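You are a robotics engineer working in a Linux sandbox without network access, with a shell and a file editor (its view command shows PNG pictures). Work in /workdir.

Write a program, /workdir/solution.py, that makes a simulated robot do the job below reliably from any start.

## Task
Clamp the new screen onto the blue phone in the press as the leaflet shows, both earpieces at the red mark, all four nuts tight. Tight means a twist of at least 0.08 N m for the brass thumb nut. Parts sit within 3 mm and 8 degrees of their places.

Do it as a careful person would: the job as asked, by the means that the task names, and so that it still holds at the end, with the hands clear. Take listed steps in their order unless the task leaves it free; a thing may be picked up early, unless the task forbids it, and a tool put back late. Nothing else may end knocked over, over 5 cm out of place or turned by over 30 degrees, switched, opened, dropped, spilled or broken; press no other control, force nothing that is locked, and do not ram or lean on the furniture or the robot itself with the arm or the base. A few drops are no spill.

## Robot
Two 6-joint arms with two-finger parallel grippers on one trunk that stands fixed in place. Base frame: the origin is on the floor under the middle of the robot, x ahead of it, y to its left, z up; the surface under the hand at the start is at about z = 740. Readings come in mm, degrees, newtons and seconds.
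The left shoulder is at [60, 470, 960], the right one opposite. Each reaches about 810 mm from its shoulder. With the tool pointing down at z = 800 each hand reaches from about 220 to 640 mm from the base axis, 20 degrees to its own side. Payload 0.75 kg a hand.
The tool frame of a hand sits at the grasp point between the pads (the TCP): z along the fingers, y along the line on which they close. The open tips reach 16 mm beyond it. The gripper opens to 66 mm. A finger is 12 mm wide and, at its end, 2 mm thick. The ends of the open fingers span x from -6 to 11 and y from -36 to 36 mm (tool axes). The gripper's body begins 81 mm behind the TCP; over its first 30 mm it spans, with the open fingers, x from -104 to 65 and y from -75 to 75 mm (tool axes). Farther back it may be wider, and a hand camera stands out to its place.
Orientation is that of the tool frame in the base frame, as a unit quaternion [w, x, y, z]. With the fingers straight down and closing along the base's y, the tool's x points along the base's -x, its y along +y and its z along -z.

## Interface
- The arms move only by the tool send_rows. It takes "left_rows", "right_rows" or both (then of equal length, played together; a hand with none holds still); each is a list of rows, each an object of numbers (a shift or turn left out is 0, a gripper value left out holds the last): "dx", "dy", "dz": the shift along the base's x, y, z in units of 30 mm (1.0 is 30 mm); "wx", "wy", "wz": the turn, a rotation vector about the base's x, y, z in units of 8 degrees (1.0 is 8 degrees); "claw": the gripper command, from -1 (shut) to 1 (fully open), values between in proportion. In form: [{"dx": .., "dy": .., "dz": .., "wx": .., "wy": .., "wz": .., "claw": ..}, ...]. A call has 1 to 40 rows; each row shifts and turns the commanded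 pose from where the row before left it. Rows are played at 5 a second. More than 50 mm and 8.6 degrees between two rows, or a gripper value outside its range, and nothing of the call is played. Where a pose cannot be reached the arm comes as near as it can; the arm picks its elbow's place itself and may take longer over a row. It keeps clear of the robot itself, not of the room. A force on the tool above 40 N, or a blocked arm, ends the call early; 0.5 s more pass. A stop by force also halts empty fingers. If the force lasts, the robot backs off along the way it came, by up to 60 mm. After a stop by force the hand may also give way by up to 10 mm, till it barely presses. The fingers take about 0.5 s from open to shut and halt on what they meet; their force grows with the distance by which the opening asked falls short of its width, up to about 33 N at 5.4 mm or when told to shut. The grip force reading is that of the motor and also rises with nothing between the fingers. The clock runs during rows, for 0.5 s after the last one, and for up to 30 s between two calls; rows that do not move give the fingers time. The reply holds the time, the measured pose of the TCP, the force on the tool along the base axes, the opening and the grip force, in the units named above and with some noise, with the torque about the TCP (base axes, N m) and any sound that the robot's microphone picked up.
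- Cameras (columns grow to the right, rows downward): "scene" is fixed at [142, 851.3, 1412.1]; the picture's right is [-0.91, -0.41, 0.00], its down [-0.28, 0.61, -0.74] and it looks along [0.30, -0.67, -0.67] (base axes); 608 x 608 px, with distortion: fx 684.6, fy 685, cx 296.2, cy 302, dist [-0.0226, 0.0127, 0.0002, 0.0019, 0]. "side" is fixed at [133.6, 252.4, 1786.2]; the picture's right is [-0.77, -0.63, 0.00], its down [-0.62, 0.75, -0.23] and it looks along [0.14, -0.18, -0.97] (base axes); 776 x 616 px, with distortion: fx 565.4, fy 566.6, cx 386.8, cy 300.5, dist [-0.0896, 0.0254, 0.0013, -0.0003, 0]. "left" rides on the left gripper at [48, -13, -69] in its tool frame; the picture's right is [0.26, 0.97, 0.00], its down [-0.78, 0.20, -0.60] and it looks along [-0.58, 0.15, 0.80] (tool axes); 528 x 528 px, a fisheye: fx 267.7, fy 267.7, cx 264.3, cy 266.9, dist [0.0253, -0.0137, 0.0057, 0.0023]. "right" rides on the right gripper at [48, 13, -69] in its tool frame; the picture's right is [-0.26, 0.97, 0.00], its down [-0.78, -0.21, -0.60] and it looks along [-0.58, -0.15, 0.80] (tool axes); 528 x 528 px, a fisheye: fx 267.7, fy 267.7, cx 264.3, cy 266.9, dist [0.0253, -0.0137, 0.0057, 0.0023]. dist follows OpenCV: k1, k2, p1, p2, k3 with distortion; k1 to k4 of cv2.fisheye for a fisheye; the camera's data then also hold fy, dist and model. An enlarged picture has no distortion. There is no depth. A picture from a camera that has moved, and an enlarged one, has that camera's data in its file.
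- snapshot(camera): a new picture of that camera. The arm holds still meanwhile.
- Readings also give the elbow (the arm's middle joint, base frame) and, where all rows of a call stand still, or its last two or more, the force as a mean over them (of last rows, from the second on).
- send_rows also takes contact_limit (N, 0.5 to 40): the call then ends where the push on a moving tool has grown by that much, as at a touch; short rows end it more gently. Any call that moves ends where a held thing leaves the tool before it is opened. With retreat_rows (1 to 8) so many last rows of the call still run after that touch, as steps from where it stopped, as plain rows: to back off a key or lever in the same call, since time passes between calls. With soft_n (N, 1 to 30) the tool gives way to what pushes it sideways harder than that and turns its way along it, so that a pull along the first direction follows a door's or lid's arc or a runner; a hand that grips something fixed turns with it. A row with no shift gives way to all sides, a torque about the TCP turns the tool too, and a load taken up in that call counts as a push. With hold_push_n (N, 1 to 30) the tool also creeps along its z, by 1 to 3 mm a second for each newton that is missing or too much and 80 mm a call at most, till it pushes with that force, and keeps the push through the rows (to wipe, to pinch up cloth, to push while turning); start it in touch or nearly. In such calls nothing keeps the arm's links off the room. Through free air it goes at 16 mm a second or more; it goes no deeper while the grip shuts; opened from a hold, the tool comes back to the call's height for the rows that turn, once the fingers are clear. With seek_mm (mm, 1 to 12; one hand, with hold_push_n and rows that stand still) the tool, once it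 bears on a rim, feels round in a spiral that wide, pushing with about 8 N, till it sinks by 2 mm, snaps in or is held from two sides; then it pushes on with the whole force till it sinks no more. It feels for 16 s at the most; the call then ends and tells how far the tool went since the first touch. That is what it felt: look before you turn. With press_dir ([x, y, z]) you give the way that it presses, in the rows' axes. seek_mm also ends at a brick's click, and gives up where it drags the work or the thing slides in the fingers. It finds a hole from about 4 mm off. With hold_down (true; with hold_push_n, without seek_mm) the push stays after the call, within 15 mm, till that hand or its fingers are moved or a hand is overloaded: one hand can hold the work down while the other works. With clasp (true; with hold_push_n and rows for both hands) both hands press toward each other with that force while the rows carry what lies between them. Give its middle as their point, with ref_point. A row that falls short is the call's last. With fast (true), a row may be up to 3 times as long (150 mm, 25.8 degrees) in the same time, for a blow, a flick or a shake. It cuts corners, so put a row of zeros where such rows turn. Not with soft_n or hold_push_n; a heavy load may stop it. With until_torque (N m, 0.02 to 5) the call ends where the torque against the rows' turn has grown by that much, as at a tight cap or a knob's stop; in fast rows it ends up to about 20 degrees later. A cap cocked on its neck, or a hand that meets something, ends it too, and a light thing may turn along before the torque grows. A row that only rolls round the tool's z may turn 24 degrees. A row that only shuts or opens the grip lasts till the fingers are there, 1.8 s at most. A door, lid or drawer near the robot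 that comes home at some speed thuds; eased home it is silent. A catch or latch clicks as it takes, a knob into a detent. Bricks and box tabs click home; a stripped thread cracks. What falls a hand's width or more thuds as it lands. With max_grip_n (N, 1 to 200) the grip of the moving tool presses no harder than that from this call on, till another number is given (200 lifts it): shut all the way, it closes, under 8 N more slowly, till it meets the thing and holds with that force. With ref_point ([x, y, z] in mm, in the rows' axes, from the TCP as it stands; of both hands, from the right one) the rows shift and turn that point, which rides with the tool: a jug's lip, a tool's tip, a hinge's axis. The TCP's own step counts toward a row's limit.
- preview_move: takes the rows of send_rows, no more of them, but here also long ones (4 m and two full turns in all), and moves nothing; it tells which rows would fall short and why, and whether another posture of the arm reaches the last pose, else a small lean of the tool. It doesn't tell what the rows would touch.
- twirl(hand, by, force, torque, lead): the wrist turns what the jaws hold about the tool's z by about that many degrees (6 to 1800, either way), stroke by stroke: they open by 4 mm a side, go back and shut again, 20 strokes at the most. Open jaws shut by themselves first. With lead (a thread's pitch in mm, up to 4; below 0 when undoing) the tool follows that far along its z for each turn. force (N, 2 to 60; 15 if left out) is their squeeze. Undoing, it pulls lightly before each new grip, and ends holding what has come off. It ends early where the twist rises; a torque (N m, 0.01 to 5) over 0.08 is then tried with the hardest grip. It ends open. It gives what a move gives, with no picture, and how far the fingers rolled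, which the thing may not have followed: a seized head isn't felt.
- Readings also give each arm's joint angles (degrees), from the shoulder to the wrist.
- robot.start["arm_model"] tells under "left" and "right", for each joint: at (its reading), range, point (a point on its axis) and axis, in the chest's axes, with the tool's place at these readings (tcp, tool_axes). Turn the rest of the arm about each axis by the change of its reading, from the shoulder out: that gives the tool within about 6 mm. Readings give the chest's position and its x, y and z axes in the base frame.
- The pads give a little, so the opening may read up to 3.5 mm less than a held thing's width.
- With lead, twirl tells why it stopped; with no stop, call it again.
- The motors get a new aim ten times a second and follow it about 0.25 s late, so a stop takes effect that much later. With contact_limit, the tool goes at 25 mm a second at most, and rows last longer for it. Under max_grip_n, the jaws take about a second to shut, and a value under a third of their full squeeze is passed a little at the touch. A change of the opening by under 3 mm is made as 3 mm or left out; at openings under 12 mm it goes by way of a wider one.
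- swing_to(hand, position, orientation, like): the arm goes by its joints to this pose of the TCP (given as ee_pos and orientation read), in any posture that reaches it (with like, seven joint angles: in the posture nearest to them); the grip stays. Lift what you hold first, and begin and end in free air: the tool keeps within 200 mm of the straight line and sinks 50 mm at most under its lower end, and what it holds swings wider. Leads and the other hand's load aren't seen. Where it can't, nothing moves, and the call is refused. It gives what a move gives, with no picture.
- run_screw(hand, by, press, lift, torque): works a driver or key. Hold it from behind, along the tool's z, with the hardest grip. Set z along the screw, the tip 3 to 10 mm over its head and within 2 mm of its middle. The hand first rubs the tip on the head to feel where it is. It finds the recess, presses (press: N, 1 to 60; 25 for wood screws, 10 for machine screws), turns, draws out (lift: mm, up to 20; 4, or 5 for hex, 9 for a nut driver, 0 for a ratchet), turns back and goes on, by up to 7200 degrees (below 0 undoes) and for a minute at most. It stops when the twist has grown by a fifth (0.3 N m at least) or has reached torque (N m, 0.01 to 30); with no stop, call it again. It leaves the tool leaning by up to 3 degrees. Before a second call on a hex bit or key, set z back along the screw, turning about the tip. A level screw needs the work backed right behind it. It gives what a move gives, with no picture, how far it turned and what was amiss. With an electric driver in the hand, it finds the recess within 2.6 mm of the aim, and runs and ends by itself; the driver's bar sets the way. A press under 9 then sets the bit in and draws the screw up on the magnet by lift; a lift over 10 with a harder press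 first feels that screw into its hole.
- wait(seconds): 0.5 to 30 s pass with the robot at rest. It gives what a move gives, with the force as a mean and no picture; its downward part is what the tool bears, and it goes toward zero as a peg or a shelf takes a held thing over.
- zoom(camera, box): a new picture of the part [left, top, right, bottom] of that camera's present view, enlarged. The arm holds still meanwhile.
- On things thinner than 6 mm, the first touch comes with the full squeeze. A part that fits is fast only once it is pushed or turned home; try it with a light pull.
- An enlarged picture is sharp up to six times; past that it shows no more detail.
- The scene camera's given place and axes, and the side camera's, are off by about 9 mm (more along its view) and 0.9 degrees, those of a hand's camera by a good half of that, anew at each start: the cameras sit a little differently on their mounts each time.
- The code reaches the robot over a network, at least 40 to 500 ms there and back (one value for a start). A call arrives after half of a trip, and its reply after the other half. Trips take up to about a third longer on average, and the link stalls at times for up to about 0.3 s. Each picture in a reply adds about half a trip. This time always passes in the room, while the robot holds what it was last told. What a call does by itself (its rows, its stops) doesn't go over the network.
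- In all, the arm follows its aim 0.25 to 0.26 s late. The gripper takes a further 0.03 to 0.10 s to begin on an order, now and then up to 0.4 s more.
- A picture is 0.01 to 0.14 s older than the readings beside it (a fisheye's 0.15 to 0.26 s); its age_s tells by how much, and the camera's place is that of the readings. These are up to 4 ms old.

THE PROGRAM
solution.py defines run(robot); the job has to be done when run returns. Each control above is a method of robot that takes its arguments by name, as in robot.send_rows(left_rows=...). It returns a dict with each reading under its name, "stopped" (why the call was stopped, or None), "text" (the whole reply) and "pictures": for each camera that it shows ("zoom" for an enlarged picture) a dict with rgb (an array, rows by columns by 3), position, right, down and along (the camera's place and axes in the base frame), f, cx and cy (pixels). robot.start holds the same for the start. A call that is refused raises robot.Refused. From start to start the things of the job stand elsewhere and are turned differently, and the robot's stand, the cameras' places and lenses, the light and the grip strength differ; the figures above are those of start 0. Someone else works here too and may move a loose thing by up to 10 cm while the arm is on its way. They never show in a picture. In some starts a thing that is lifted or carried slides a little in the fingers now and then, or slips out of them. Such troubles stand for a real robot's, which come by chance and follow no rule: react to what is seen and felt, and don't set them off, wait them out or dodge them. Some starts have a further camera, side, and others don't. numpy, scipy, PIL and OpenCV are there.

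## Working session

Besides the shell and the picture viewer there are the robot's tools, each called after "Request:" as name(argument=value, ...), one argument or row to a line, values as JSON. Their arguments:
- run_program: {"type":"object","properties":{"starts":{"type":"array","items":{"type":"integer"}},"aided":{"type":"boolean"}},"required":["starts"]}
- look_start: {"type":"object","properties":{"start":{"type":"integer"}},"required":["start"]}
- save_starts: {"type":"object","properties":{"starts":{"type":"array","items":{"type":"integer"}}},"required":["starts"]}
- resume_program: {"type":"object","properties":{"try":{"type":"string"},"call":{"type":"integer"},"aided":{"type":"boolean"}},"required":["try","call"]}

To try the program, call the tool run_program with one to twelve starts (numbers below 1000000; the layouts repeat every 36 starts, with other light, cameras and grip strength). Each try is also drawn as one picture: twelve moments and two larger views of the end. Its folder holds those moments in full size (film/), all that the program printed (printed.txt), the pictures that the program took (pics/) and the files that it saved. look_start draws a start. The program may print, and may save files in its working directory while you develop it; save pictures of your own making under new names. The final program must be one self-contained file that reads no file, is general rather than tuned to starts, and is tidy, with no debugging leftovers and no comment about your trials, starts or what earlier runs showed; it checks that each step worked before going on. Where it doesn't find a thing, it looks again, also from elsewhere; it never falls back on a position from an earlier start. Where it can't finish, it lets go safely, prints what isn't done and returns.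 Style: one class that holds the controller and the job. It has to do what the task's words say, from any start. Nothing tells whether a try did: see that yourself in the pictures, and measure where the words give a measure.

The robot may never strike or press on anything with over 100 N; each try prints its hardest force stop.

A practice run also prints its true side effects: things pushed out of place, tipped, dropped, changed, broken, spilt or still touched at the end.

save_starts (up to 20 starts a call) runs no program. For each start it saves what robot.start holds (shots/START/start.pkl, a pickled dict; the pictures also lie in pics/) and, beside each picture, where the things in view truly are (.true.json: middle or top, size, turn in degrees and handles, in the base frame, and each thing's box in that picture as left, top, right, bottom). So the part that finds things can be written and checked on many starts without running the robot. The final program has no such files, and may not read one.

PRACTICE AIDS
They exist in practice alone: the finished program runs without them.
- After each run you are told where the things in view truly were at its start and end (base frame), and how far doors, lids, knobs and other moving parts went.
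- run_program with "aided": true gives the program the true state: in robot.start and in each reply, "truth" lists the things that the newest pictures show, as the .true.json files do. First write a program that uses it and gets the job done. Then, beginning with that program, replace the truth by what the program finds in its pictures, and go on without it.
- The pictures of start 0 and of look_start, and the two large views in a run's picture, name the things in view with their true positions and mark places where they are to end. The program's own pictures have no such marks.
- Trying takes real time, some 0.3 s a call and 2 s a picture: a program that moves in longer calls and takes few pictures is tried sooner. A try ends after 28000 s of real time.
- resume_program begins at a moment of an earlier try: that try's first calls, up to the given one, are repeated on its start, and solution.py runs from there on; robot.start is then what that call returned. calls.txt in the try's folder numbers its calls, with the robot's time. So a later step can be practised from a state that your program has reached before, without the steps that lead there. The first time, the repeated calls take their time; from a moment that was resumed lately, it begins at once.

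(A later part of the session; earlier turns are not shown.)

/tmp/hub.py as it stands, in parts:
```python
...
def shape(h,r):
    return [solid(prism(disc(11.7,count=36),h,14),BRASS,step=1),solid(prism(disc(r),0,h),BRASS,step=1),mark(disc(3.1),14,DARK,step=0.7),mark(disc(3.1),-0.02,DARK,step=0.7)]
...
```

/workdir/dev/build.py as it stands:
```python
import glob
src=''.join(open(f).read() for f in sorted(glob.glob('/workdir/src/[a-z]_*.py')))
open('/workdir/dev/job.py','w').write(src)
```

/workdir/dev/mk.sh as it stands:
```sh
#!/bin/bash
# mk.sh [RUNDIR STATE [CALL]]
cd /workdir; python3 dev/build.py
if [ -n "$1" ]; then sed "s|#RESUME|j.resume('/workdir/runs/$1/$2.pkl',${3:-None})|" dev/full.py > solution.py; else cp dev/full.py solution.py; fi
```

Request:
run_program(
  starts=[112,158],
)

```text
start 112: the program ran to its end; ended at 2199 s after 1365 calls; force stops 0; side effects: none; picture: runs/058_start112/film.png
truly, at the start (base frame, mm): screen press middle [473.0, 53.0, 772.0], turned -99.0 degrees; orange corner stop middle [358.0, 413.0, 752.0], turned -102.0 degrees; orange corner stop middle [288.0, 212.0, 752.0], turned 75.0 degrees; orange corner stop middle [338.0, 215.0, 752.0], turned 177.0 degrees; orange corner stop middle [354.0, 343.0, 752.0], turned 107.0 degrees; green rubber pad middle [509.0, 376.0, 754.0], turned -102.0 degrees; open blue phone middle [491.0, 292.0, 757.0], turned -102.0 degrees; white screen bezel middle [474.0, 208.0, 754.0], turned -102.0 degrees; new phone screen middle [570.0, -97.0, 754.0], turned -87.0 degrees; yellow rubber pad middle [575.0, -182.0, 756.0], turned -87.0 degrees; pressure plate middle [579.0, -268.0, 758.0], turned -87.0 degrees; red clamp bar middle [318.0, -91.0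, 745.0], turned 118.0 degrees; red clamp bar middle [336.0, -267.0, 745.0], turned -104.0 degrees; brass thumb nut middle [426.0, -90.0, 747.0], turned -166.0 degrees; brass thumb nut middle [404.0, -176.0, 747.0], turned -125.0 degrees; brass thumb nut middle [442.0, -243.0, 747.0], turned -1.0 degrees
truly, at the end (base frame, mm): screen press middle [490.0, 57.0, 772.0], turned -93.0 degrees; orange corner stop middle [555.0, 84.0, 766.0], turned -3.0 degrees; orange corner stop middle [429.0, 92.0, 766.0], turned 87.0 degrees; orange corner stop middle [425.0, 31.0, 766.0], turned 176.0 degrees; orange corner stop middle [551.0, 23.0, 766.0], turned -92.0 degrees; green rubber pad middle [490.0, 57.0, 755.0], turned -93.0 degrees; open blue phone middle [490.0, 57.0, 761.0], turned -94.0 degrees; white screen bezel middle [490.0, 57.0, 765.0], turned -94.0 degrees; new phone screen middle [489.0, 57.0, 767.0], turned -94.0 degrees; yellow rubber pad middle [489.0, 58.0, 772.0], turned 86.0 degrees; pressure plate middle [490.0, 56.0, 779.0], turned 86.0 degrees; red clamp bar middle [521.0, 56.0, 789.0], turned 87.0 degrees; red clamp bar middle [460.0, 58.0, 789.0], turned -93.0 degrees; brass thumb nut middle [523.0, 100.0, 803.0], turned -167.0 degrees; brass thumb nut middle [457.0, 15.0, 803.0], turned -133.0 degrees; brass thumb nut middle [517.0, 12.0, 803.0], turned -30.0 degrees
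the corner stop is not where it was; looking again
The screen is clamped onto the phone, and all four nuts are tight.

start 158: the program ran to its end; ended at 2089 s after 1455 calls; force stops 1, the hardest at 40 N; side effects: none; picture: runs/058_start158/film.png
truly, at the start (base frame, mm): screen press middle [530.0, 48.0, 772.0], turned -82.0 degrees; orange corner stop middle [346.0, 235.0, 752.0], turned 84.0 degrees; orange corner stop middle [412.0, 178.0, 752.0], turned 157.0 degrees; orange corner stop middle [336.0, 362.0, 752.0], turned -144.0 degrees; orange corner stop middle [436.0, 414.0, 752.0], turned -149.0 degrees; green rubber pad middle [583.0, 368.0, 754.0], turned -97.0 degrees; open blue phone middle [572.0, 283.0, 757.0], turned -97.0 degrees; white screen bezel middle [561.0, 197.0, 754.0], turned -97.0 degrees; new phone screen middle [623.0, -107.0, 754.0], turned -99.0 degrees; yellow rubber pad middle [609.0, -192.0, 756.0], turned -99.0 degrees; pressure plate middle [595.0, -277.0, 758.0], turned -99.0 degrees; red clamp bar middle [355.0, -69.0, 745.0], turned -162.0 degrees; red clamp bar middle [342.0, -301.0, 745.0], turned -75.0 degrees; brass thumb nut middle [426.0, -219.0, 747.0], turned 69.0 degrees; brass thumb nut middle [482.0, -101.0, 747.0], turned 103.0 degrees; brass thumb nut middle [355.0, -140.0, 747.0], turned 146.0 degrees
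truly, at the end (base frame, mm): screen press middle [521.0, 46.0, 772.0], turned -87.0 degrees; orange corner stop middle [582.0, 80.0, 766.0], turned 3.0 degrees; orange corner stop middle [459.0, 12.0, 766.0], turned -179.0 degrees; orange corner stop middle [585.0, 19.0, 766.0], turned -87.0 degrees; orange corner stop middle [456.0, 74.0, 766.0], turned 94.0 degrees; green rubber pad middle [521.0, 46.0, 755.0], turned -87.0 degrees; open blue phone middle [521.0, 46.0, 761.0], turned -88.0 degrees; white screen bezel middle [521.0, 46.0, 765.0], turned -87.0 degrees; new phone screen middle [521.0, 46.0, 767.0], turned -88.0 degrees; yellow rubber pad middle [521.0, 47.0, 772.0], turned -88.0 degrees; pressure plate middle [521.0, 45.0, 779.0], turned -87.0 degrees; red clamp bar middle [491.0, 44.0, 789.0], turned 93.0 degrees; red clamp bar middle [550.0, 48.0, 789.0], turned 93.0 degrees; brass thumb nut middle [553.0, 4.0, 803.0], turned 56.0 degrees; brass thumb nut middle [549.0, 92.0, 803.0], turned 102.0 degrees; brass thumb nut middle [489.0, 89.0, 803.0], turned 129.0 degrees
the right arm was stopped: stopped in row 1 (right hand): the held thing left the tool; the commanded pose is now the measured one; looking again
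the left arm was stopped: stopped in row 1 (left hand): the force on the tool passed its limit at 40 N (the readings are from after the stop); the commanded pose is now the measured one; looking again
The screen is clamped onto the phone, and all four nuts are tight.
```

```bash
cd /workdir; cp solution.py fallback_058.py; ls runs/058_start158/film; python3 -c "
import cv2;im=cv2.imread('runs/058_start158/film.png');print(im.shape);h=im.shape[0];c=im[int(h*0.45):];cv2.imwrite('/tmp/a.png',cv2.resize(c,None,fx=1300/c.shape[1],fy=1300/c.shape[1],interpolation=cv2.INTER_AREA))"
```

```text
00_0s.png
01_59s.png
02_115s.png
03_190s.png
04_293s.png
05_455s.png
06_736s.png
07_911s.png
08_1121s.png
09_1380s.png
10_1700s.png
11_2089s.png
(1000, 1280, 3)
```

View /tmp/a.png

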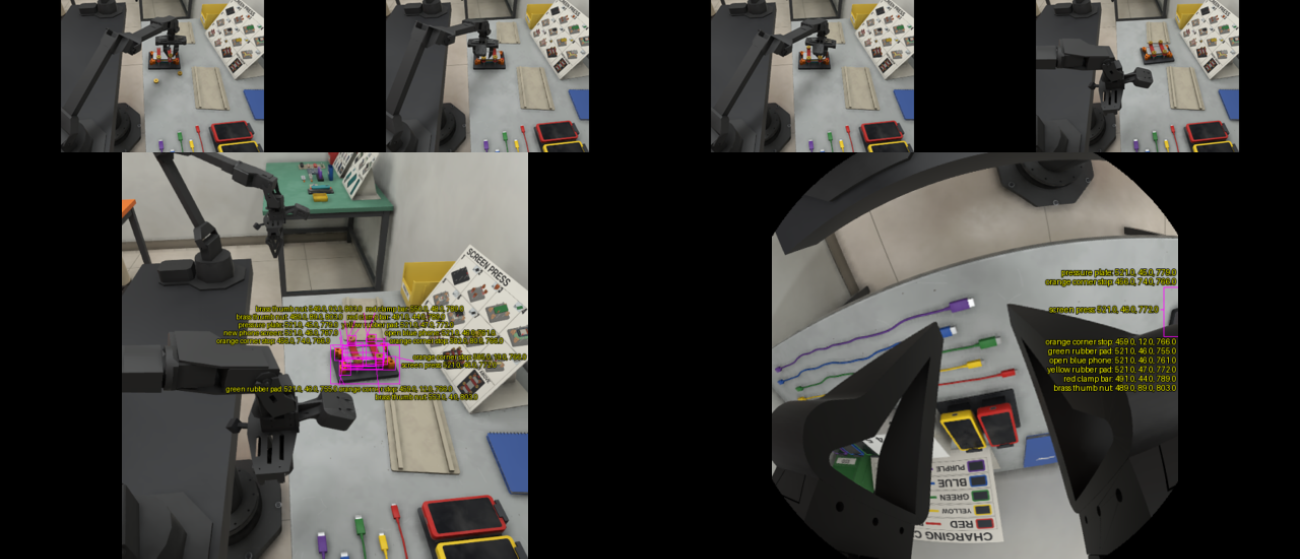

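Request:
run_program(
  starts=[18,19,20,21,22,23,24,25,26,27,28,29],
)

```text
start 18: the program ran to its end; ended at 2460 s after 1506 calls; force stops 1, the hardest at 40 N; side effects: none; picture: runs/059_start18/film.png
truly, at the start (base frame, mm): screen press middle [472.0, 50.0, 772.0], turned -78.0 degrees; orange corner stop middle [389.0, 334.0, 752.0], turned 124.0 degrees; orange corner stop middle [284.0, -70.0, 752.0], turned -53.0 degrees; orange corner stop middle [625.0, 75.0, 752.0], turned -44.0 degrees; orange corner stop middle [384.0, 269.0, 752.0], turned -28.0 degrees; green rubber pad middle [540.0, 379.0, 754.0], turned -85.0 degrees; open blue phone middle [548.0, 293.0, 757.0], turned -85.0 degrees; white screen bezel middle [556.0, 208.0, 754.0], turned -85.0 degrees; new phone screen middle [558.0, -121.0, 754.0], turned -86.0 degrees; yellow rubber pad middle [565.0, -207.0, 756.0], turned -86.0 degrees; pressure plate middle [571.0, -293.0, 758.0], turned -86.0 degrees; red clamp bar middle [341.0, -32.0, 745.0], turned -94.0 degrees; red clamp bar middle [321.0, -283.0, 745.0], turned 84.0 degrees; brass thumb nut middle [290.0, -164.0, 747.0], turned 169.0 degrees; brass thumb nut middle [411.0, -67.0, 747.0], turned -69.0 degrees; brass thumb nut middle [428.0, -205.0, 747.0], turned -4.0 degrees
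truly, at the end (base frame, mm): screen press middle [466.0, 39.0, 772.0], turned -76.0 degrees; orange corner stop middle [412.0, -6.0, 766.0], turned -166.0 degrees; orange corner stop middle [397.0, 54.0, 766.0], turned 105.0 degrees; orange corner stop middle [534.0, 25.0, 766.0], turned -74.0 degrees; orange corner stop middle [519.0, 85.0, 766.0], turned 13.0 degrees; green rubber pad middle [466.0, 39.0, 755.0], turned -75.0 degrees; open blue phone middle [466.0, 39.0, 761.0], turned -76.0 degrees; white screen bezel middle [466.0, 39.0, 765.0], turned -76.0 degrees; new phone screen middle [465.0, 39.0, 767.0], turned -76.0 degrees; yellow rubber pad middle [465.0, 40.0, 772.0], turned 104.0 degrees; pressure plate middle [466.0, 38.0, 779.0], turned 104.0 degrees; red clamp bar middle [437.0, 32.0, 789.0], turned -75.0 degrees; red clamp bar middle [495.0, 48.0, 789.0], turned -76.0 degrees; brass thumb nut middle [448.0, -11.0, 803.0], turned -178.0 degrees; brass thumb nut middle [426.0, 75.0, 803.0], turned -58.0 degrees; brass thumb nut middle [506.0, 4.0, 803.0], turned 7.0 degrees
the left arm was stopped: stopped in row 2 (left hand): the force on the tool passed its limit at 40 N (the readings are from after the stop); the commanded pose is now the measured one; looking again
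The screen is clamped onto the phone, and all four nuts are tight.

start 19: the program ran to its end; ended at 2015 s after 1258 calls; force stops 1, the hardest at 40 N; side effects: none; picture: runs/059_start19/film.png
truly, at the start (base frame, mm): screen press middle [481.0, 40.0, 772.0], turned -85.0 degrees; orange corner stop middle [337.0, 319.0, 752.0], turned -88.0 degrees; orange corner stop middle [348.0, 46.0, 752.0], turned 5.0 degrees; orange corner stop middle [345.0, 199.0, 752.0], turned -99.0 degrees; orange corner stop middle [296.0, 49.0, 752.0], turned -11.0 degrees; green rubber pad middle [498.0, 367.0, 754.0], turned -95.0 degrees; open blue phone middle [490.0, 282.0, 757.0], turned -95.0 degrees; white screen bezel middle [482.0, 196.0, 754.0], turned -95.0 degrees; new phone screen middle [492.0, -136.0, 754.0], turned -89.0 degrees; yellow rubber pad middle [493.0, -222.0, 756.0], turned -89.0 degrees; pressure plate middle [495.0, -308.0, 758.0], turned -89.0 degrees; red clamp bar middle [278.0, -147.0, 745.0], turned -81.0 degrees; red clamp bar middle [298.0, -296.0, 745.0], turned 70.0 degrees; brass thumb nut middle [340.0, -6.0, 747.0], turned 153.0 degrees; brass thumb nut middle [277.0, -52.0, 747.0], turned -9.0 degrees; brass thumb nut middle [366.0, -260.0, 747.0], turned -164.0 degrees
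truly, at the end (base frame, mm): screen press middle [465.0, 19.0, 772.0], turned -86.0 degrees; orange corner stop middle [400.0, 45.0, 766.0], turned 94.0 degrees; orange corner stop middle [404.0, -16.0, 766.0], turned -176.0 degrees; orange corner stop middle [530.0, -7.0, 766.0], turned -85.0 degrees; orange corner stop middle [526.0, 54.0, 766.0], turned 4.0 degrees; green rubber pad middle [465.0, 19.0, 755.0], turned 95.0 degrees; open blue phone middle [465.0, 19.0, 761.0], turned -87.0 degrees; white screen bezel middle [464.0, 19.0, 765.0], turned 94.0 degrees; new phone screen middle [465.0, 19.0, 767.0], turned -86.0 degrees; yellow rubber pad middle [464.0, 19.0, 772.0], turned 94.0 degrees; pressure plate middle [465.0, 19.0, 779.0], turned 94.0 degrees; red clamp bar middle [496.0, 21.0, 789.0], turned 94.0 degrees; red clamp bar middle [435.0, 18.0, 789.0], turned 94.0 degrees; brass thumb nut middle [438.0, -27.0, 803.0], turned 136.0 degrees; brass thumb nut middle [492.0, 65.0, 803.0], turned -7.0 degrees; brass thumb nut middle [498.0, -23.0, 803.0], turned -165.0 degrees
the right arm was stopped: stopped in row 8 (right hand): the held thing left the tool; the commanded pose is now the measured one; looking again
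the left arm was stopped: stopped in row 2 (left hand): the force on the tool passed its limit at 40 N (the readings are from after the stop); the commanded pose is now the measured one; looking again
The screen is clamped onto the phone, and all four nuts are tight.

start 20: the program ran to its end; ended at 2258 s after 1425 calls; force stops 1, the hardest at 40 N; side effects: none; picture: runs/059_start20/film.png
truly, at the start (base frame, mm): screen press middle [519.0, -50.0, 772.0], turned -94.0 degrees; orange corner stop middle [374.0, 161.0, 752.0], turned 39.0 degrees; orange corner stop middle [374.0, -36.0, 752.0], turned -123.0 degrees; orange corner stop middle [355.0, 23.0, 752.0], turned -118.0 degrees; orange corner stop middle [389.0, 91.0, 752.0], turned 48.0 degrees; green rubber pad middle [617.0, 267.0, 754.0], turned -93.0 degrees; open blue phone middle [612.0, 181.0, 757.0], turned -93.0 degrees; white screen bezel middle [607.0, 95.0, 754.0], turned -93.0 degrees; new phone screen middle [627.0, -195.0, 754.0], turned -95.0 degrees; yellow rubber pad middle [620.0, -281.0, 756.0], turned -95.0 degrees; pressure plate middle [613.0, -366.0, 758.0], turned -95.0 degrees; red clamp bar middle [369.0, -204.0, 745.0], turned 71.0 degrees; red clamp bar middle [358.0, -387.0, 745.0], turned 133.0 degrees; brass thumb nut middle [485.0, -160.0, 747.0], turned -79.0 degrees; brass thumb nut middle [491.0, -232.0, 747.0], turned -54.0 degrees; brass thumb nut middle [371.0, -298.0, 747.0], turned 154.0 degrees
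truly, at the end (base frame, mm): screen press middle [522.0, -54.0, 772.0], turned -92.0 degrees; orange corner stop middle [584.0, -87.0, 766.0], turned -91.0 degrees; orange corner stop middle [460.0, -21.0, 766.0], turned 88.0 degrees; orange corner stop middle [458.0, -83.0, 766.0], turned 178.0 degrees; orange corner stop middle [586.0, -26.0, 766.0], turned -3.0 degrees; green rubber pad middle [522.0, -54.0, 755.0], turned -91.0 degrees; open blue phone middle [523.0, -55.0, 761.0], turned -92.0 degrees; white screen bezel middle [522.0, -55.0, 765.0], turned 88.0 degrees; new phone screen middle [522.0, -53.0, 767.0], turned -92.0 degrees; yellow rubber pad middle [522.0, -53.0, 772.0], turned 88.0 degrees; pressure plate middle [522.0, -55.0, 779.0], turned 88.0 degrees; red clamp bar middle [493.0, -53.0, 789.0], turned 88.0 degrees; red clamp bar middle [552.0, -55.0, 789.0], turned 88.0 degrees; brass thumb nut middle [551.0, -99.0, 803.0], turned -83.0 degrees; brass thumb nut middle [494.0, -9.0, 803.0], turned -73.0 degrees; brass thumb nut middle [554.0, -11.0, 803.0], turned 155.0 degrees
the thumb nut is not where it was; looking again
the right arm was stopped: stopped in row 2 (right hand): the force on the tool passed its limit at 40 N (the readings are from after the stop); the commanded pose is now the measured one; looking again
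The screen is clamped onto the phone, and all four nuts are tight.

start 21: the program ran to its end; ended at 2960 s after 1631 calls; force stops 2, the hardest at 40 N; side effects: none; picture: runs/059_start21/film.png
truly, at the start (base frame, mm): screen press middle [495.0, 91.0, 772.0], turned -93.0 degrees; orange corner stop middle [349.0, 11.0, 752.0], turned 76.0 degrees; orange corner stop middle [386.0, 258.0, 752.0], turned 161.0 degrees; orange corner stop middle [337.0, 183.0, 752.0], turned -73.0 degrees; orange corner stop middle [347.0, 405.0, 752.0], turned 96.0 degrees; green rubber pad middle [544.0, 404.0, 754.0], turned -91.0 degrees; open blue phone middle [543.0, 318.0, 757.0], turned -91.0 degrees; white screen bezel middle [542.0, 232.0, 754.0], turned -91.0 degrees; new phone screen middle [582.0, -83.0, 754.0], turned -97.0 degrees; yellow rubber pad middle [571.0, -169.0, 756.0], turned -97.0 degrees; pressure plate middle [561.0, -254.0, 758.0], turned -97.0 degrees; red clamp bar middle [375.0, -83.0, 745.0], turned 98.0 degrees; red clamp bar middle [365.0, -293.0, 745.0], turned -98.0 degrees; brass thumb nut middle [318.0, -41.0, 747.0], turned 1.0 degrees; brass thumb nut middle [449.0, -84.0, 747.0], turned -62.0 degrees; brass thumb nut middle [339.0, -182.0, 747.0], turned 180.0 degrees
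truly, at the end (base frame, mm): screen press middle [488.0, 99.0, 772.0], turned -80.0 degrees; orange corner stop middle [431.0, 58.0, 766.0], turned -170.0 degrees; orange corner stop middle [545.0, 140.0, 766.0], turned 10.0 degrees; orange corner stop middle [421.0, 119.0, 766.0], turned 99.0 degrees; orange corner stop middle [556.0, 79.0, 766.0], turned -80.0 degrees; green rubber pad middle [488.0, 99.0, 755.0], turned 100.0 degrees; open blue phone middle [488.0, 100.0, 761.0], turned -81.0 degrees; white screen bezel middle [488.0, 100.0, 765.0], turned -80.0 degrees; new phone screen middle [487.0, 99.0, 767.0], turned -80.0 degrees; yellow rubber pad middle [488.0, 99.0, 772.0], turned -81.0 degrees; pressure plate middle [487.0, 100.0, 779.0], turned 100.0 degrees; red clamp bar middle [458.0, 95.0, 789.0], turned 100.0 degrees; red clamp bar middle [517.0, 104.0, 790.0], turned 100.0 degrees; brass thumb nut middle [451.0, 138.0, 803.0], turned 18.0 degrees; brass thumb nut middle [525.0, 61.0, 803.0], turned -65.0 degrees; brass thumb nut middle [466.0, 51.0, 803.0], turned -173.0 degrees
the screen is not where it was; looking again
the right arm was stopped: stopped in row 8 (right hand): the held thing left the tool; the commanded pose is now the measured one; looking again
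the left arm was stopped: stopped in row 2 (left hand): the force on the tool passed its limit at 40 N (the readings are from after the stop); the commanded pose is now the measured one; looking again
the left arm was stopped: stopped in row 4 (left hand): the force on the tool passed its limit at 40 N (the readings are from after the stop); the commanded pose is now the measured one; looking again
The screen is clamped onto the phone, and all four nuts are tight.

start 22: the program ran to its end; ended at 2015 s after 1311 calls; force stops 1, the hardest at 40 N; side effects: none; picture: runs/059_start22/film.png
truly, at the start (base frame, mm): screen press middle [479.0, -58.0, 772.0], turned -97.0 degrees; orange corner stop middle [327.0, 293.0, 752.0], turned 129.0 degrees; orange corner stop middle [350.0, 110.0, 752.0], turned 53.0 degrees; orange corner stop middle [337.0, -19.0, 752.0], turned -28.0 degrees; orange corner stop middle [383.0, 211.0, 752.0], turned -9.0 degrees; green rubber pad middle [544.0, 291.0, 754.0], turned -91.0 degrees; open blue phone middle [543.0, 205.0, 757.0], turned -91.0 degrees; white screen bezel middle [542.0, 119.0, 754.0], turned -91.0 degrees; new phone screen middle [566.0, -207.0, 754.0], turned -96.0 degrees; yellow rubber pad middle [558.0, -293.0, 756.0], turned -96.0 degrees; pressure plate middle [549.0, -378.0, 758.0], turned -96.0 degrees; red clamp bar middle [309.0, -317.0, 745.0], turned -90.0 degrees; red clamp bar middle [356.0, -438.0, 745.0], turned -32.0 degrees; brass thumb nut middle [366.0, -192.0, 747.0], turned -31.0 degrees; brass thumb nut middle [430.0, -244.0, 747.0], turned -84.0 degrees; brass thumb nut middle [259.0, -161.0, 747.0], turned -173.0 degrees
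truly, at the end (base frame, mm): screen press middle [477.0, -65.0, 772.0], turned -101.0 degrees; orange corner stop middle [421.0, -23.0, 766.0], turned 80.0 degrees; orange corner stop middle [545.0, -46.0, 766.0], turned -11.0 degrees; orange corner stop middle [533.0, -107.0, 766.0], turned -100.0 degrees; orange corner stop middle [409.0, -84.0, 766.0], turned 169.0 degrees; green rubber pad middle [477.0, -65.0, 755.0], turned 80.0 degrees; open blue phone middle [477.0, -64.0, 761.0], turned -101.0 degrees; white screen bezel middle [477.0, -66.0, 765.0], turned -100.0 degrees; new phone screen middle [477.0, -66.0, 767.0], turned -100.0 degrees; yellow rubber pad middle [477.0, -64.0, 771.0], turned 79.0 degrees; pressure plate middle [476.0, -65.0, 779.0], turned 79.0 degrees; red clamp bar middle [507.0, -71.0, 789.0], turned 80.0 degrees; red clamp bar middle [447.0, -60.0, 789.0], turned 79.0 degrees; brass thumb nut middle [499.0, -114.0, 803.0], turned -8.0 degrees; brass thumb nut middle [456.0, -17.0, 803.0], turned -99.0 degrees; brass thumb nut middle [515.0, -27.0, 803.0], turned 161.0 degrees
the corner stop is not where it was; looking again
the right arm was stopped: stopped in row 3 (right hand): the force on the tool passed its limit at 40 N (the readings are from after the stop); the commanded pose is now the measured one; looking again
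The screen is clamped onto the phone, and all four nuts are tight.

start 23: the program ran to its end; ended at 418 s after 224 calls; force stops 0; side effects: none; picture: runs/059_start23/film.png
truly, at the start (base frame, mm): screen press middle [517.0, 163.0, 772.0], turned -92.0 degrees; orange corner stop middle [678.0, 125.0, 752.0], turned 3.0 degrees; orange corner stop middle [445.0, 321.0, 752.0], turned 11.0 degrees; orange corner stop middle [433.0, 384.0, 752.0], turned 106.0 degrees; orange corner stop middle [349.0, 245.0, 752.0], turned 37.0 degrees; green rubber pad middle [604.0, 480.0, 754.0], turned -98.0 degrees; open blue phone middle [592.0, 395.0, 757.0], turned -98.0 degrees; white screen bezel middle [581.0, 310.0, 754.0], turned -98.0 degrees; new phone screen middle [572.0, 21.0, 754.0], turned -92.0 degrees; yellow rubber pad middle [569.0, -65.0, 756.0], turned -92.0 degrees; pressure plate middle [566.0, -150.0, 758.0], turned -92.0 degrees; red clamp bar middle [361.0, -21.0, 745.0], turned 60.0 degrees; red clamp bar middle [419.0, -240.0, 745.0], turned 36.0 degrees; brass thumb nut middle [438.0, 24.0, 747.0], turned 173.0 degrees; brass thumb nut middle [427.0, -44.0, 747.0], turned 85.0 degrees; brass thumb nut middle [447.0, -134.0, 747.0], turned -104.0 degrees
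truly, at the end (base frame, mm): screen press middle [468.0, 154.0, 772.0], turned -68.0 degrees; orange corner stop middle [678.0, 125.0, 752.0], turned 3.0 degrees; orange corner stop middle [538.0, 149.0, 766.0], turned -68.0 degrees; orange corner stop middle [421.0, 102.0, 766.0], turned -157.0 degrees; orange corner stop middle [515.0, 206.0, 766.0], turned 22.0 degrees; green rubber pad middle [604.0, 480.0, 754.0], turned -98.0 degrees; open blue phone middle [592.0, 395.0, 757.0], turned -98.0 degrees; white screen bezel middle [581.0, 310.0, 754.0], turned -98.0 degrees; new phone screen middle [572.0, 21.0, 754.0], turned -92.0 degrees; yellow rubber pad middle [569.0, -65.0, 756.0], turned -92.0 degrees; pressure plate middle [566.0, -150.0, 758.0], turned -92.0 degrees; red clamp bar middle [361.0, -21.0, 745.0], turned 60.0 degrees; red clamp bar middle [419.0, -240.0, 745.0], turned 36.0 degrees; brass thumb nut middle [438.0, 24.0, 747.0], turned 173.0 degrees; brass thumb nut middle [427.0, -44.0, 747.0], turned 85.0 degrees; brass thumb nut middle [447.0, -134.0, 747.0], turned -104.0 degrees
Stopped because there is no way to get the corner stop into the press. Not done: fitting the corner stops, fitting the green pad, fitting the phone, fitting the bezel, fitting the screen, fitting the yellow pad, fitting the pressure plate, fitting the clamp bars, fitting the thumb nuts, tightening the nuts, putting the press back.

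start 24: the program ran to its end; ended at 1969 s after 1395 calls; force stops 0; side effects: none; picture: runs/059_start24/film.png
truly, at the start (base frame, mm): screen press middle [517.0, -12.0, 772.0], turned -92.0 degrees; orange corner stop middle [329.0, 47.0, 752.0], turned -104.0 degrees; orange corner stop middle [378.0, 163.0, 752.0], turned -9.0 degrees; orange corner stop middle [327.0, -6.0, 752.0], turned -172.0 degrees; orange corner stop middle [358.0, 257.0, 752.0], turned 80.0 degrees; green rubber pad middle [599.0, 322.0, 754.0], turned -91.0 degrees; open blue phone middle [599.0, 236.0, 757.0], turned -91.0 degrees; white screen bezel middle [598.0, 150.0, 754.0], turned -91.0 degrees; new phone screen middle [617.0, -171.0, 754.0], turned -101.0 degrees; yellow rubber pad middle [601.0, -256.0, 756.0], turned -101.0 degrees; pressure plate middle [584.0, -340.0, 758.0], turned -101.0 degrees; red clamp bar middle [384.0, -138.0, 745.0], turned -8.0 degrees; red clamp bar middle [423.0, -320.0, 745.0], turned 163.0 degrees; brass thumb nut middle [390.0, 15.0, 747.0], turned 16.0 degrees; brass thumb nut middle [379.0, -85.0, 747.0], turned -54.0 degrees; brass thumb nut middle [332.0, -239.0, 747.0], turned 47.0 degrees
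truly, at the end (base frame, mm): screen press middle [490.0, -22.0, 772.0], turned -98.0 degrees; orange corner stop middle [432.0, 17.0, 766.0], turned 82.0 degrees; orange corner stop middle [557.0, -1.0, 766.0], turned -9.0 degrees; orange corner stop middle [548.0, -62.0, 766.0], turned -99.0 degrees; orange corner stop middle [423.0, -44.0, 766.0], turned 172.0 degrees; green rubber pad middle [491.0, -22.0, 755.0], turned -98.0 degrees; open blue phone middle [491.0, -22.0, 761.0], turned -98.0 degrees; white screen bezel middle [491.0, -22.0, 765.0], turned -98.0 degrees; new phone screen middle [490.0, -22.0, 767.0], turned -98.0 degrees; yellow rubber pad middle [490.0, -22.0, 772.0], turned -98.0 degrees; pressure plate middle [490.0, -23.0, 779.0], turned -98.0 degrees; red clamp bar middle [460.0, -18.0, 789.0], turned -98.0 degrees; red clamp bar middle [520.0, -27.0, 789.0], turned 82.0 degrees; brass thumb nut middle [526.0, 17.0, 803.0], turned 8.0 degrees; brass thumb nut middle [514.0, -70.0, 803.0], turned -85.0 degrees; brass thumb nut middle [467.0, 25.0, 803.0], turned 49.0 degrees
the thumb nut is not where it was; looking again
The screen is clamped onto the phone, and all four nuts are tight.

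start 25: the program ran to its end; ended at 3011 s after 1689 calls; force stops 0; side effects: none; picture: runs/059_start25/film.png
truly, at the start (base frame, mm): screen press middle [530.0, 41.0, 772.0], turned -97.0 degrees; orange corner stop middle [352.0, 269.0, 752.0], turned 57.0 degrees; orange corner stop middle [362.0, 141.0, 752.0], turned 9.0 degrees; orange corner stop middle [330.0, 370.0, 752.0], turned -70.0 degrees; orange corner stop middle [678.0, 383.0, 752.0], turned 113.0 degrees; green rubber pad middle [548.0, 357.0, 754.0], turned -88.0 degrees; open blue phone middle [551.0, 272.0, 757.0], turned -88.0 degrees; white screen bezel middle [553.0, 186.0, 754.0], turned -88.0 degrees; new phone screen middle [584.0, -130.0, 754.0], turned -82.0 degrees; yellow rubber pad middle [596.0, -215.0, 756.0], turned -82.0 degrees; pressure plate middle [608.0, -300.0, 758.0], turned -82.0 degrees; red clamp bar middle [339.0, -82.0, 745.0], turned -102.0 degrees; red clamp bar middle [425.0, -324.0, 745.0], turned 72.0 degrees; brass thumb nut middle [473.0, -83.0, 747.0], turned 155.0 degrees; brass thumb nut middle [398.0, -48.0, 747.0], turned -110.0 degrees; brass thumb nut middle [399.0, -128.0, 747.0], turned -15.0 degrees
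truly, at the end (base frame, mm): screen press middle [496.0, 43.0, 772.0], turned -85.0 degrees; orange corner stop middle [431.0, 68.0, 766.0], turned 95.0 degrees; orange corner stop middle [436.0, 7.0, 766.0], turned -174.0 degrees; orange corner stop middle [557.0, 78.0, 766.0], turned 5.0 degrees; orange corner stop middle [562.0, 17.0, 766.0], turned -86.0 degrees; green rubber pad middle [496.0, 43.0, 755.0], turned -85.0 degrees; open blue phone middle [496.0, 43.0, 761.0], turned -86.0 degrees; white screen bezel middle [496.0, 43.0, 765.0], turned -86.0 degrees; new phone screen middle [497.0, 43.0, 767.0], turned -86.0 degrees; yellow rubber pad middle [497.0, 43.0, 772.0], turned -85.0 degrees; pressure plate middle [497.0, 43.0, 779.0], turned -86.0 degrees; red clamp bar middle [467.0, 41.0, 789.0], turned -85.0 degrees; red clamp bar middle [527.0, 45.0, 789.0], turned -85.0 degrees; brass thumb nut middle [530.0, 1.0, 803.0], turned 132.0 degrees; brass thumb nut middle [523.0, 89.0, 803.0], turned -151.0 degrees; brass thumb nut middle [470.0, -3.0, 803.0], turned -21.0 degrees
the right arm was stopped: stopped in row 8 (right hand): the held thing left the tool; the commanded pose is now the measured one; looking again
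the thumb nut is not where it was; looking again
the left arm does not reach; looking again
the left arm was stopped: stopped in row 7 (left hand): the held thing left the tool; the commanded pose is now the measured one; looking again
The screen is clamped onto the phone, and all four nuts are tight.

start 26: the program ran to its end; ended at 2551 s after 1695 calls; force stops 2, the hardest at 40 N; side effects: none; picture: runs/059_start26/film.png
truly, at the start (base frame, mm): screen press middle [554.0, -12.0, 772.0], turned -90.0 degrees; orange corner stop middle [432.0, -150.0, 752.0], turned 162.0 degrees; orange corner stop middle [398.0, 59.0, 752.0], turned 100.0 degrees; orange corner stop middle [452.0, 312.0, 752.0], turned 174.0 degrees; orange corner stop middle [371.0, 197.0, 752.0], turned 133.0 degrees; green rubber pad middle [586.0, 312.0, 754.0], turned -76.0 degrees; open blue phone middle [607.0, 228.0, 757.0], turned -76.0 degrees; white screen bezel middle [628.0, 145.0, 754.0], turned -76.0 degrees; new phone screen middle [626.0, -148.0, 754.0], turned -90.0 degrees; yellow rubber pad middle [625.0, -234.0, 756.0], turned -90.0 degrees; pressure plate middle [624.0, -320.0, 758.0], turned -90.0 degrees; red clamp bar middle [324.0, -151.0, 745.0], turned -91.0 degrees; red clamp bar middle [489.0, -244.0, 745.0], turned 88.0 degrees; brass thumb nut middle [419.0, -20.0, 747.0], turned -98.0 degrees; brass thumb nut middle [424.0, -87.0, 747.0], turned -166.0 degrees; brass thumb nut middle [332.0, -251.0, 747.0], turned -59.0 degrees
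truly, at the end (base frame, mm): screen press middle [543.0, -23.0, 772.0], turned -75.0 degrees; orange corner stop middle [489.0, -68.0, 766.0], turned -165.0 degrees; orange corner stop middle [596.0, 23.0, 766.0], turned 15.0 degrees; orange corner stop middle [474.0, -9.0, 766.0], turned 105.0 degrees; orange corner stop middle [612.0, -36.0, 766.0], turned -77.0 degrees; green rubber pad middle [543.0, -23.0, 755.0], turned 105.0 degrees; open blue phone middle [542.0, -22.0, 761.0], turned -75.0 degrees; white screen bezel middle [544.0, -22.0, 765.0], turned -75.0 degrees; new phone screen middle [544.0, -23.0, 767.0], turned -75.0 degrees; yellow rubber pad middle [544.0, -23.0, 771.0], turned -75.0 degrees; pressure plate middle [544.0, -22.0, 779.0], turned 105.0 degrees; red clamp bar middle [514.0, -30.0, 789.0], turned -75.0 degrees; red clamp bar middle [572.0, -15.0, 789.0], turned 105.0 degrees; brass thumb nut middle [583.0, -58.0, 803.0], turned -87.0 degrees; brass thumb nut middle [525.0, -73.0, 803.0], turned -162.0 degrees; brass thumb nut middle [561.0, 28.0, 803.0], turned -51.0 degrees
the left arm was stopped: stopped in row 4 (left hand): the held thing left the tool; the commanded pose is now the measured one; looking again
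the right arm was stopped: stopped in row 4 (right hand): the held thing left the tool; the commanded pose is now the measured one; looking again
the left arm was stopped: stopped in row 7 (left hand): the held thing left the tool; the commanded pose is now the measured one; looking again
the left arm was stopped: stopped in row 2 (left hand): the held thing left the tool; the commanded pose is now the measured one; looking again
the left arm was stopped: stopped in row 3 (left hand): the held thing left the tool; the commanded pose is now the measured one; looking again
the right arm was stopped: stopped in row 4 (right hand): the force on the tool passed its limit at 40 N (the readings are from after the stop); the commanded pose is now the measured one; looking again
the right arm was stopped: stopped in row 2 (right hand): the force on the tool passed its limit at 40 N (the readings are from after the stop); the commanded pose is now the measured one; looking again
the right arm was stopped: stopped in row 3 (right hand): the held thing left the tool; the commanded pose is now the measured one; looking again
The screen is clamped onto the phone, and all four nuts are tight.

start 27: the program ran to its end; ended at 2290 s after 1333 calls; force stops 0; side effects: none; picture: runs/059_start27/film.png
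truly, at the start (base frame, mm): screen press middle [462.0, 98.0, 772.0], turned -91.0 degrees; orange corner stop middle [316.0, -91.0, 752.0], turned 12.0 degrees; orange corner stop middle [589.0, 146.0, 752.0], turned -58.0 degrees; orange corner stop middle [339.0, 343.0, 752.0], turned -122.0 degrees; orange corner stop middle [351.0, 455.0, 752.0], turned 120.0 degrees; green rubber pad middle [472.0, 414.0, 754.0], turned -89.0 degrees; open blue phone middle [473.0, 328.0, 757.0], turned -89.0 degrees; white screen bezel middle [474.0, 242.0, 754.0], turned -89.0 degrees; new phone screen middle [511.0, -66.0, 754.0], turned -90.0 degrees; yellow rubber pad middle [512.0, -152.0, 756.0], turned -90.0 degrees; pressure plate middle [512.0, -238.0, 758.0], turned -90.0 degrees; red clamp bar middle [285.0, 38.0, 745.0], turned 75.0 degrees; red clamp bar middle [320.0, -282.0, 745.0], turned -73.0 degrees; brass thumb nut middle [353.0, -2.0, 747.0], turned -20.0 degrees; brass thumb nut middle [293.0, -161.0, 747.0], turned -48.0 degrees; brass thumb nut middle [404.0, -142.0, 747.0], turned -13.0 degrees
truly, at the end (base frame, mm): screen press middle [431.0, 88.0, 772.0], turned -87.0 degrees; orange corner stop middle [367.0, 116.0, 766.0], turned 93.0 degrees; orange corner stop middle [496.0, 60.0, 766.0], turned -87.0 degrees; orange corner stop middle [493.0, 122.0, 766.0], turned 4.0 degrees; orange corner stop middle [370.0, 54.0, 766.0], turned -177.0 degrees; green rubber pad middle [431.0, 88.0, 755.0], turned 93.0 degrees; open blue phone middle [431.0, 88.0, 761.0], turned -88.0 degrees; white screen bezel middle [432.0, 87.0, 765.0], turned -87.0 degrees; new phone screen middle [432.0, 88.0, 767.0], turned -88.0 degrees; yellow rubber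 pad middle [431.0, 87.0, 772.0], turned -87.0 degrees; pressure plate middle [432.0, 88.0, 779.0], turned -87.0 degrees; red clamp bar middle [462.0, 90.0, 790.0], turned -87.0 degrees; red clamp bar middle [401.0, 87.0, 789.0], turned 93.0 degrees; brass thumb nut middle [463.0, 46.0, 803.0], turned -29.0 degrees; brass thumb nut middle [404.0, 43.0, 803.0], turned -46.0 degrees; brass thumb nut middle [459.0, 133.0, 803.0], turned -33.0 degrees
The screen is clamped onto the phone, and all four nuts are tight.

start 28: the program ran to its end; ended at 1047 s after 579 calls; force stops 0; side effects: none; picture: runs/059_start28/film.png
truly, at the start (base frame, mm): screen press middle [549.0, 140.0, 772.0], turned -90.0 degrees; orange corner stop middle [312.0, 110.0, 752.0], turned -58.0 degrees; orange corner stop middle [430.0, 295.0, 752.0], turned -112.0 degrees; orange corner stop middle [358.0, 308.0, 752.0], turned 169.0 degrees; orange corner stop middle [422.0, 372.0, 752.0], turned -59.0 degrees; green rubber pad middle [563.0, 481.0, 754.0], turned -82.0 degrees; open blue phone middle [575.0, 396.0, 757.0], turned -82.0 degrees; white screen bezel middle [588.0, 311.0, 754.0], turned -82.0 degrees; new phone screen middle [628.0, -16.0, 754.0], turned -104.0 degrees; yellow rubber pad middle [607.0, -99.0, 756.0], turned -104.0 degrees; pressure plate middle [587.0, -183.0, 758.0], turned -104.0 degrees; red clamp bar middle [381.0, 159.0, 745.0], turned -76.0 degrees; red clamp bar middle [360.0, -126.0, 745.0], turned 178.0 degrees; brass thumb nut middle [454.0, -17.0, 747.0], turned 178.0 degrees; brass thumb nut middle [399.0, 42.0, 747.0], turned -172.0 degrees; brass thumb nut middle [412.0, -74.0, 747.0], turned 30.0 degrees
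truly, at the end (base frame, mm): screen press middle [395.0, 9.0, 772.0], turned -107.0 degrees; orange corner stop middle [326.0, -3.0, 766.0], turned 161.0 degrees; orange corner stop middle [344.0, 56.0, 766.0], turned 75.0 degrees; orange corner stop middle [464.0, 20.0, 766.0], turned -17.0 degrees; orange corner stop middle [446.0, -39.0, 766.0], turned -106.0 degrees; green rubber pad middle [395.0, 8.0, 755.0], turned -107.0 degrees; open blue phone middle [395.0, 8.0, 761.0], turned -107.0 degrees; white screen bezel middle [395.0, 8.0, 765.0], turned -107.0 degrees; new phone screen middle [628.0, -16.0, 754.0], turned -104.0 degrees; yellow rubber pad middle [607.0, -99.0, 756.0], turned -104.0 degrees; pressure plate middle [587.0, -183.0, 758.0], turned -104.0 degrees; red clamp bar middle [367.0, 374.0, 745.0], turned -60.0 degrees; red clamp bar middle [360.0, -126.0, 745.0], turned 178.0 degrees; brass thumb nut middle [457.0, -181.0, 747.0], turned 178.0 degrees; brass thumb nut middle [397.0, -166.0, 747.0], turned -170.0 degrees; brass thumb nut middle [457.0, -138.0, 747.0], turned 29.0 degrees
Stopped because there is no way to get the screen into the press. Not done: fitting the screen, fitting the yellow pad, fitting the pressure plate, fitting the clamp bars, fitting the thumb nuts, tightening the nuts, putting the press back.

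start 29: the program ran to its end; ended at 2320 s after 1522 calls; force stops 0; side effects: none; picture: runs/059_start29/film.png
truly, at the start (base frame, mm): screen press middle [528.0, 104.0, 772.0], turned -96.0 degrees; orange corner stop middle [410.0, 226.0, 752.0], turned -63.0 degrees; orange corner stop middle [447.0, 433.0, 752.0], turned 116.0 degrees; orange corner stop middle [346.0, 460.0, 752.0], turned -39.0 degrees; orange corner stop middle [420.0, 283.0, 752.0], turned 170.0 degrees; green rubber pad middle [577.0, 425.0, 754.0], turned -85.0 degrees; open blue phone middle [585.0, 339.0, 757.0], turned -85.0 degrees; white screen bezel middle [593.0, 253.0, 754.0], turned -85.0 degrees; new phone screen middle [627.0, -63.0, 754.0], turned -96.0 degrees; yellow rubber pad middle [618.0, -149.0, 756.0], turned -96.0 degrees; pressure plate middle [609.0, -234.0, 758.0], turned -96.0 degrees; red clamp bar middle [374.0, 128.0, 745.0], turned -112.0 degrees; red clamp bar middle [399.0, -256.0, 745.0], turned -177.0 degrees; brass thumb nut middle [468.0, -98.0, 747.0], turned 89.0 degrees; brass thumb nut middle [342.0, -132.0, 747.0], turned 50.0 degrees; brass thumb nut middle [405.0, -52.0, 747.0], turned 146.0 degrees
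truly, at the end (base frame, mm): screen press middle [522.0, 117.0, 772.0], turned -95.0 degrees; orange corner stop middle [462.0, 153.0, 766.0], turned 84.0 degrees; orange corner stop middle [456.0, 92.0, 766.0], turned 175.0 degrees; orange corner stop middle [582.0, 80.0, 766.0], turned -96.0 degrees; orange corner stop middle [588.0, 141.0, 766.0], turned -4.0 degrees; green rubber pad middle [522.0, 116.0, 755.0], turned -95.0 degrees; open blue phone middle [522.0, 116.0, 761.0], turned -96.0 degrees; white screen bezel middle [523.0, 116.0, 765.0], turned -95.0 degrees; new phone screen middle [521.0, 116.0, 767.0], turned -96.0 degrees; yellow rubber pad middle [521.0, 117.0, 772.0], turned -96.0 degrees; pressure plate middle [521.0, 116.0, 780.0], turned -95.0 degrees; red clamp bar middle [493.0, 120.0, 789.0], turned -95.0 degrees; red clamp bar middle [552.0, 114.0, 790.0], turned 85.0 degrees; brass thumb nut middle [556.0, 158.0, 803.0], turned 70.0 degrees; brass thumb nut middle [488.0, 76.0, 803.0], turned 31.0 degrees; brass thumb nut middle [496.0, 163.0, 803.0], turned 116.0 degrees
the thumb nut is not where it was; looking again
the fingers have missed the thumb nut; looking again
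The screen is clamped onto the phone, and all four nuts are tight.
```

```bash
cd /workdir; cat dev/full.py; bash dev/mk.sh
```

```text
import sys; sys.path.insert(0,'/workdir/dev')
from aid import *
def run(robot):
    j=Dev(robot)
    #RESUME
    try: j.work()
    except Exception:
        import traceback;traceback.print_exc(file=sys.stdout)
    print('END t',j.now['time_s'],'calls',j.calls,'cpu',round(time.process_time()),'rss',resource.getrusage(0).ru_maxrss>>10)
    print('\n'*3000)
```

Request:
run_program(
  starts=[23,28],
)

```text
start 23: the program ran to its end; ended at 398 s after 207 calls; force stops 0; side effects: none; picture: runs/060_start23/film.png
truly, at the start (base frame, mm): screen press middle [517.0, 163.0, 772.0], turned -92.0 degrees; orange corner stop middle [678.0, 125.0, 752.0], turned 3.0 degrees; orange corner stop middle [445.0, 321.0, 752.0], turned 11.0 degrees; orange corner stop middle [433.0, 384.0, 752.0], turned 106.0 degrees; orange corner stop middle [349.0, 245.0, 752.0], turned 37.0 degrees; green rubber pad middle [604.0, 480.0, 754.0], turned -98.0 degrees; open blue phone middle [592.0, 395.0, 757.0], turned -98.0 degrees; white screen bezel middle [581.0, 310.0, 754.0], turned -98.0 degrees; new phone screen middle [572.0, 21.0, 754.0], turned -92.0 degrees; yellow rubber pad middle [569.0, -65.0, 756.0], turned -92.0 degrees; pressure plate middle [566.0, -150.0, 758.0], turned -92.0 degrees; red clamp bar middle [361.0, -21.0, 745.0], turned 60.0 degrees; red clamp bar middle [419.0, -240.0, 745.0], turned 36.0 degrees; brass thumb nut middle [438.0, 24.0, 747.0], turned 173.0 degrees; brass thumb nut middle [427.0, -44.0, 747.0], turned 85.0 degrees; brass thumb nut middle [447.0, -134.0, 747.0],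 turned -104.0 degrees
truly, at the end (base frame, mm): screen press middle [468.0, 153.0, 772.0], turned -68.0 degrees; orange corner stop middle [678.0, 125.0, 752.0], turned 3.0 degrees; orange corner stop middle [538.0, 148.0, 766.0], turned -68.0 degrees; orange corner stop middle [421.0, 102.0, 766.0], turned -158.0 degrees; orange corner stop middle [515.0, 205.0, 766.0], turned 22.0 degrees; green rubber pad middle [604.0, 480.0, 754.0], turned -98.0 degrees; open blue phone middle [592.0, 395.0, 757.0], turned -98.0 degrees; white screen bezel middle [581.0, 310.0, 754.0], turned -98.0 degrees; new phone screen middle [572.0, 21.0, 754.0], turned -92.0 degrees; yellow rubber pad middle [569.0, -65.0, 756.0], turned -92.0 degrees; pressure plate middle [566.0, -150.0, 758.0], turned -92.0 degrees; red clamp bar middle [361.0, -21.0, 745.0], turned 60.0 degrees; red clamp bar middle [419.0, -240.0, 745.0], turned 36.0 degrees; brass thumb nut middle [438.0, 24.0, 747.0], turned 173.0 degrees; brass thumb nut middle [427.0, -44.0, 747.0], turned 85.0 degrees; brass thumb nut middle [447.0, -134.0, 747.0], turned -104.0 degrees

start 28: the program ran to its end; ended at 1106 s after 593 calls; force stops 0; side effects: none; picture: runs/060_start28/film.png
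truly, at the start (base frame, mm): screen press middle [549.0, 140.0, 772.0], turned -90.0 degrees; orange corner stop middle [312.0, 110.0, 752.0], turned -58.0 degrees; orange corner stop middle [430.0, 295.0, 752.0], turned -112.0 degrees; orange corner stop middle [358.0, 308.0, 752.0], turned 169.0 degrees; orange corner stop middle [422.0, 372.0, 752.0], turned -59.0 degrees; green rubber pad middle [563.0, 481.0, 754.0], turned -82.0 degrees; open blue phone middle [575.0, 396.0, 757.0], turned -82.0 degrees; white screen bezel middle [588.0, 311.0, 754.0], turned -82.0 degrees; new phone screen middle [628.0, -16.0, 754.0], turned -104.0 degrees; yellow rubber pad middle [607.0, -99.0, 756.0], turned -104.0 degrees; pressure plate middle [587.0, -183.0, 758.0], turned -104.0 degrees; red clamp bar middle [381.0, 159.0, 745.0], turned -76.0 degrees; red clamp bar middle [360.0, -126.0, 745.0], turned 178.0 degrees; brass thumb nut middle [454.0, -17.0, 747.0], turned 178.0 degrees; brass thumb nut middle [399.0, 42.0, 747.0], turned -172.0 degrees; brass thumb nut middle [412.0, -74.0, 747.0], turned 30.0 degrees
truly, at the end (base frame, mm): screen press middle [408.0, 5.0, 772.0], turned -93.0 degrees; orange corner stop middle [343.0, -22.0, 766.0], turned 176.0 degrees; orange corner stop middle [472.0, 33.0, 766.0], turned -5.0 degrees; orange corner stop middle [469.0, -29.0, 766.0], turned -91.0 degrees; orange corner stop middle [346.0, 39.0, 766.0], turned 88.0 degrees; green rubber pad middle [407.0, 4.0, 755.0], turned -93.0 degrees; open blue phone middle [407.0, 7.0, 761.0], turned -93.0 degrees; white screen bezel middle [407.0, 6.0, 765.0], turned -93.0 degrees; new phone screen middle [628.0, -16.0, 754.0], turned -104.0 degrees; yellow rubber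 pad middle [607.0, -99.0, 756.0], turned -104.0 degrees; pressure plate middle [587.0, -183.0, 758.0], turned -104.0 degrees; red clamp bar middle [368.0, 374.0, 745.0], turned -59.0 degrees; red clamp bar middle [360.0, -126.0, 745.0], turned 178.0 degrees; brass thumb nut middle [458.0, -135.0, 747.0], turned 179.0 degrees; brass thumb nut middle [457.0, -181.0, 747.0], turned -173.0 degrees; brass thumb nut middle [412.0, -167.0, 747.0], turned 31.0 degrees
```

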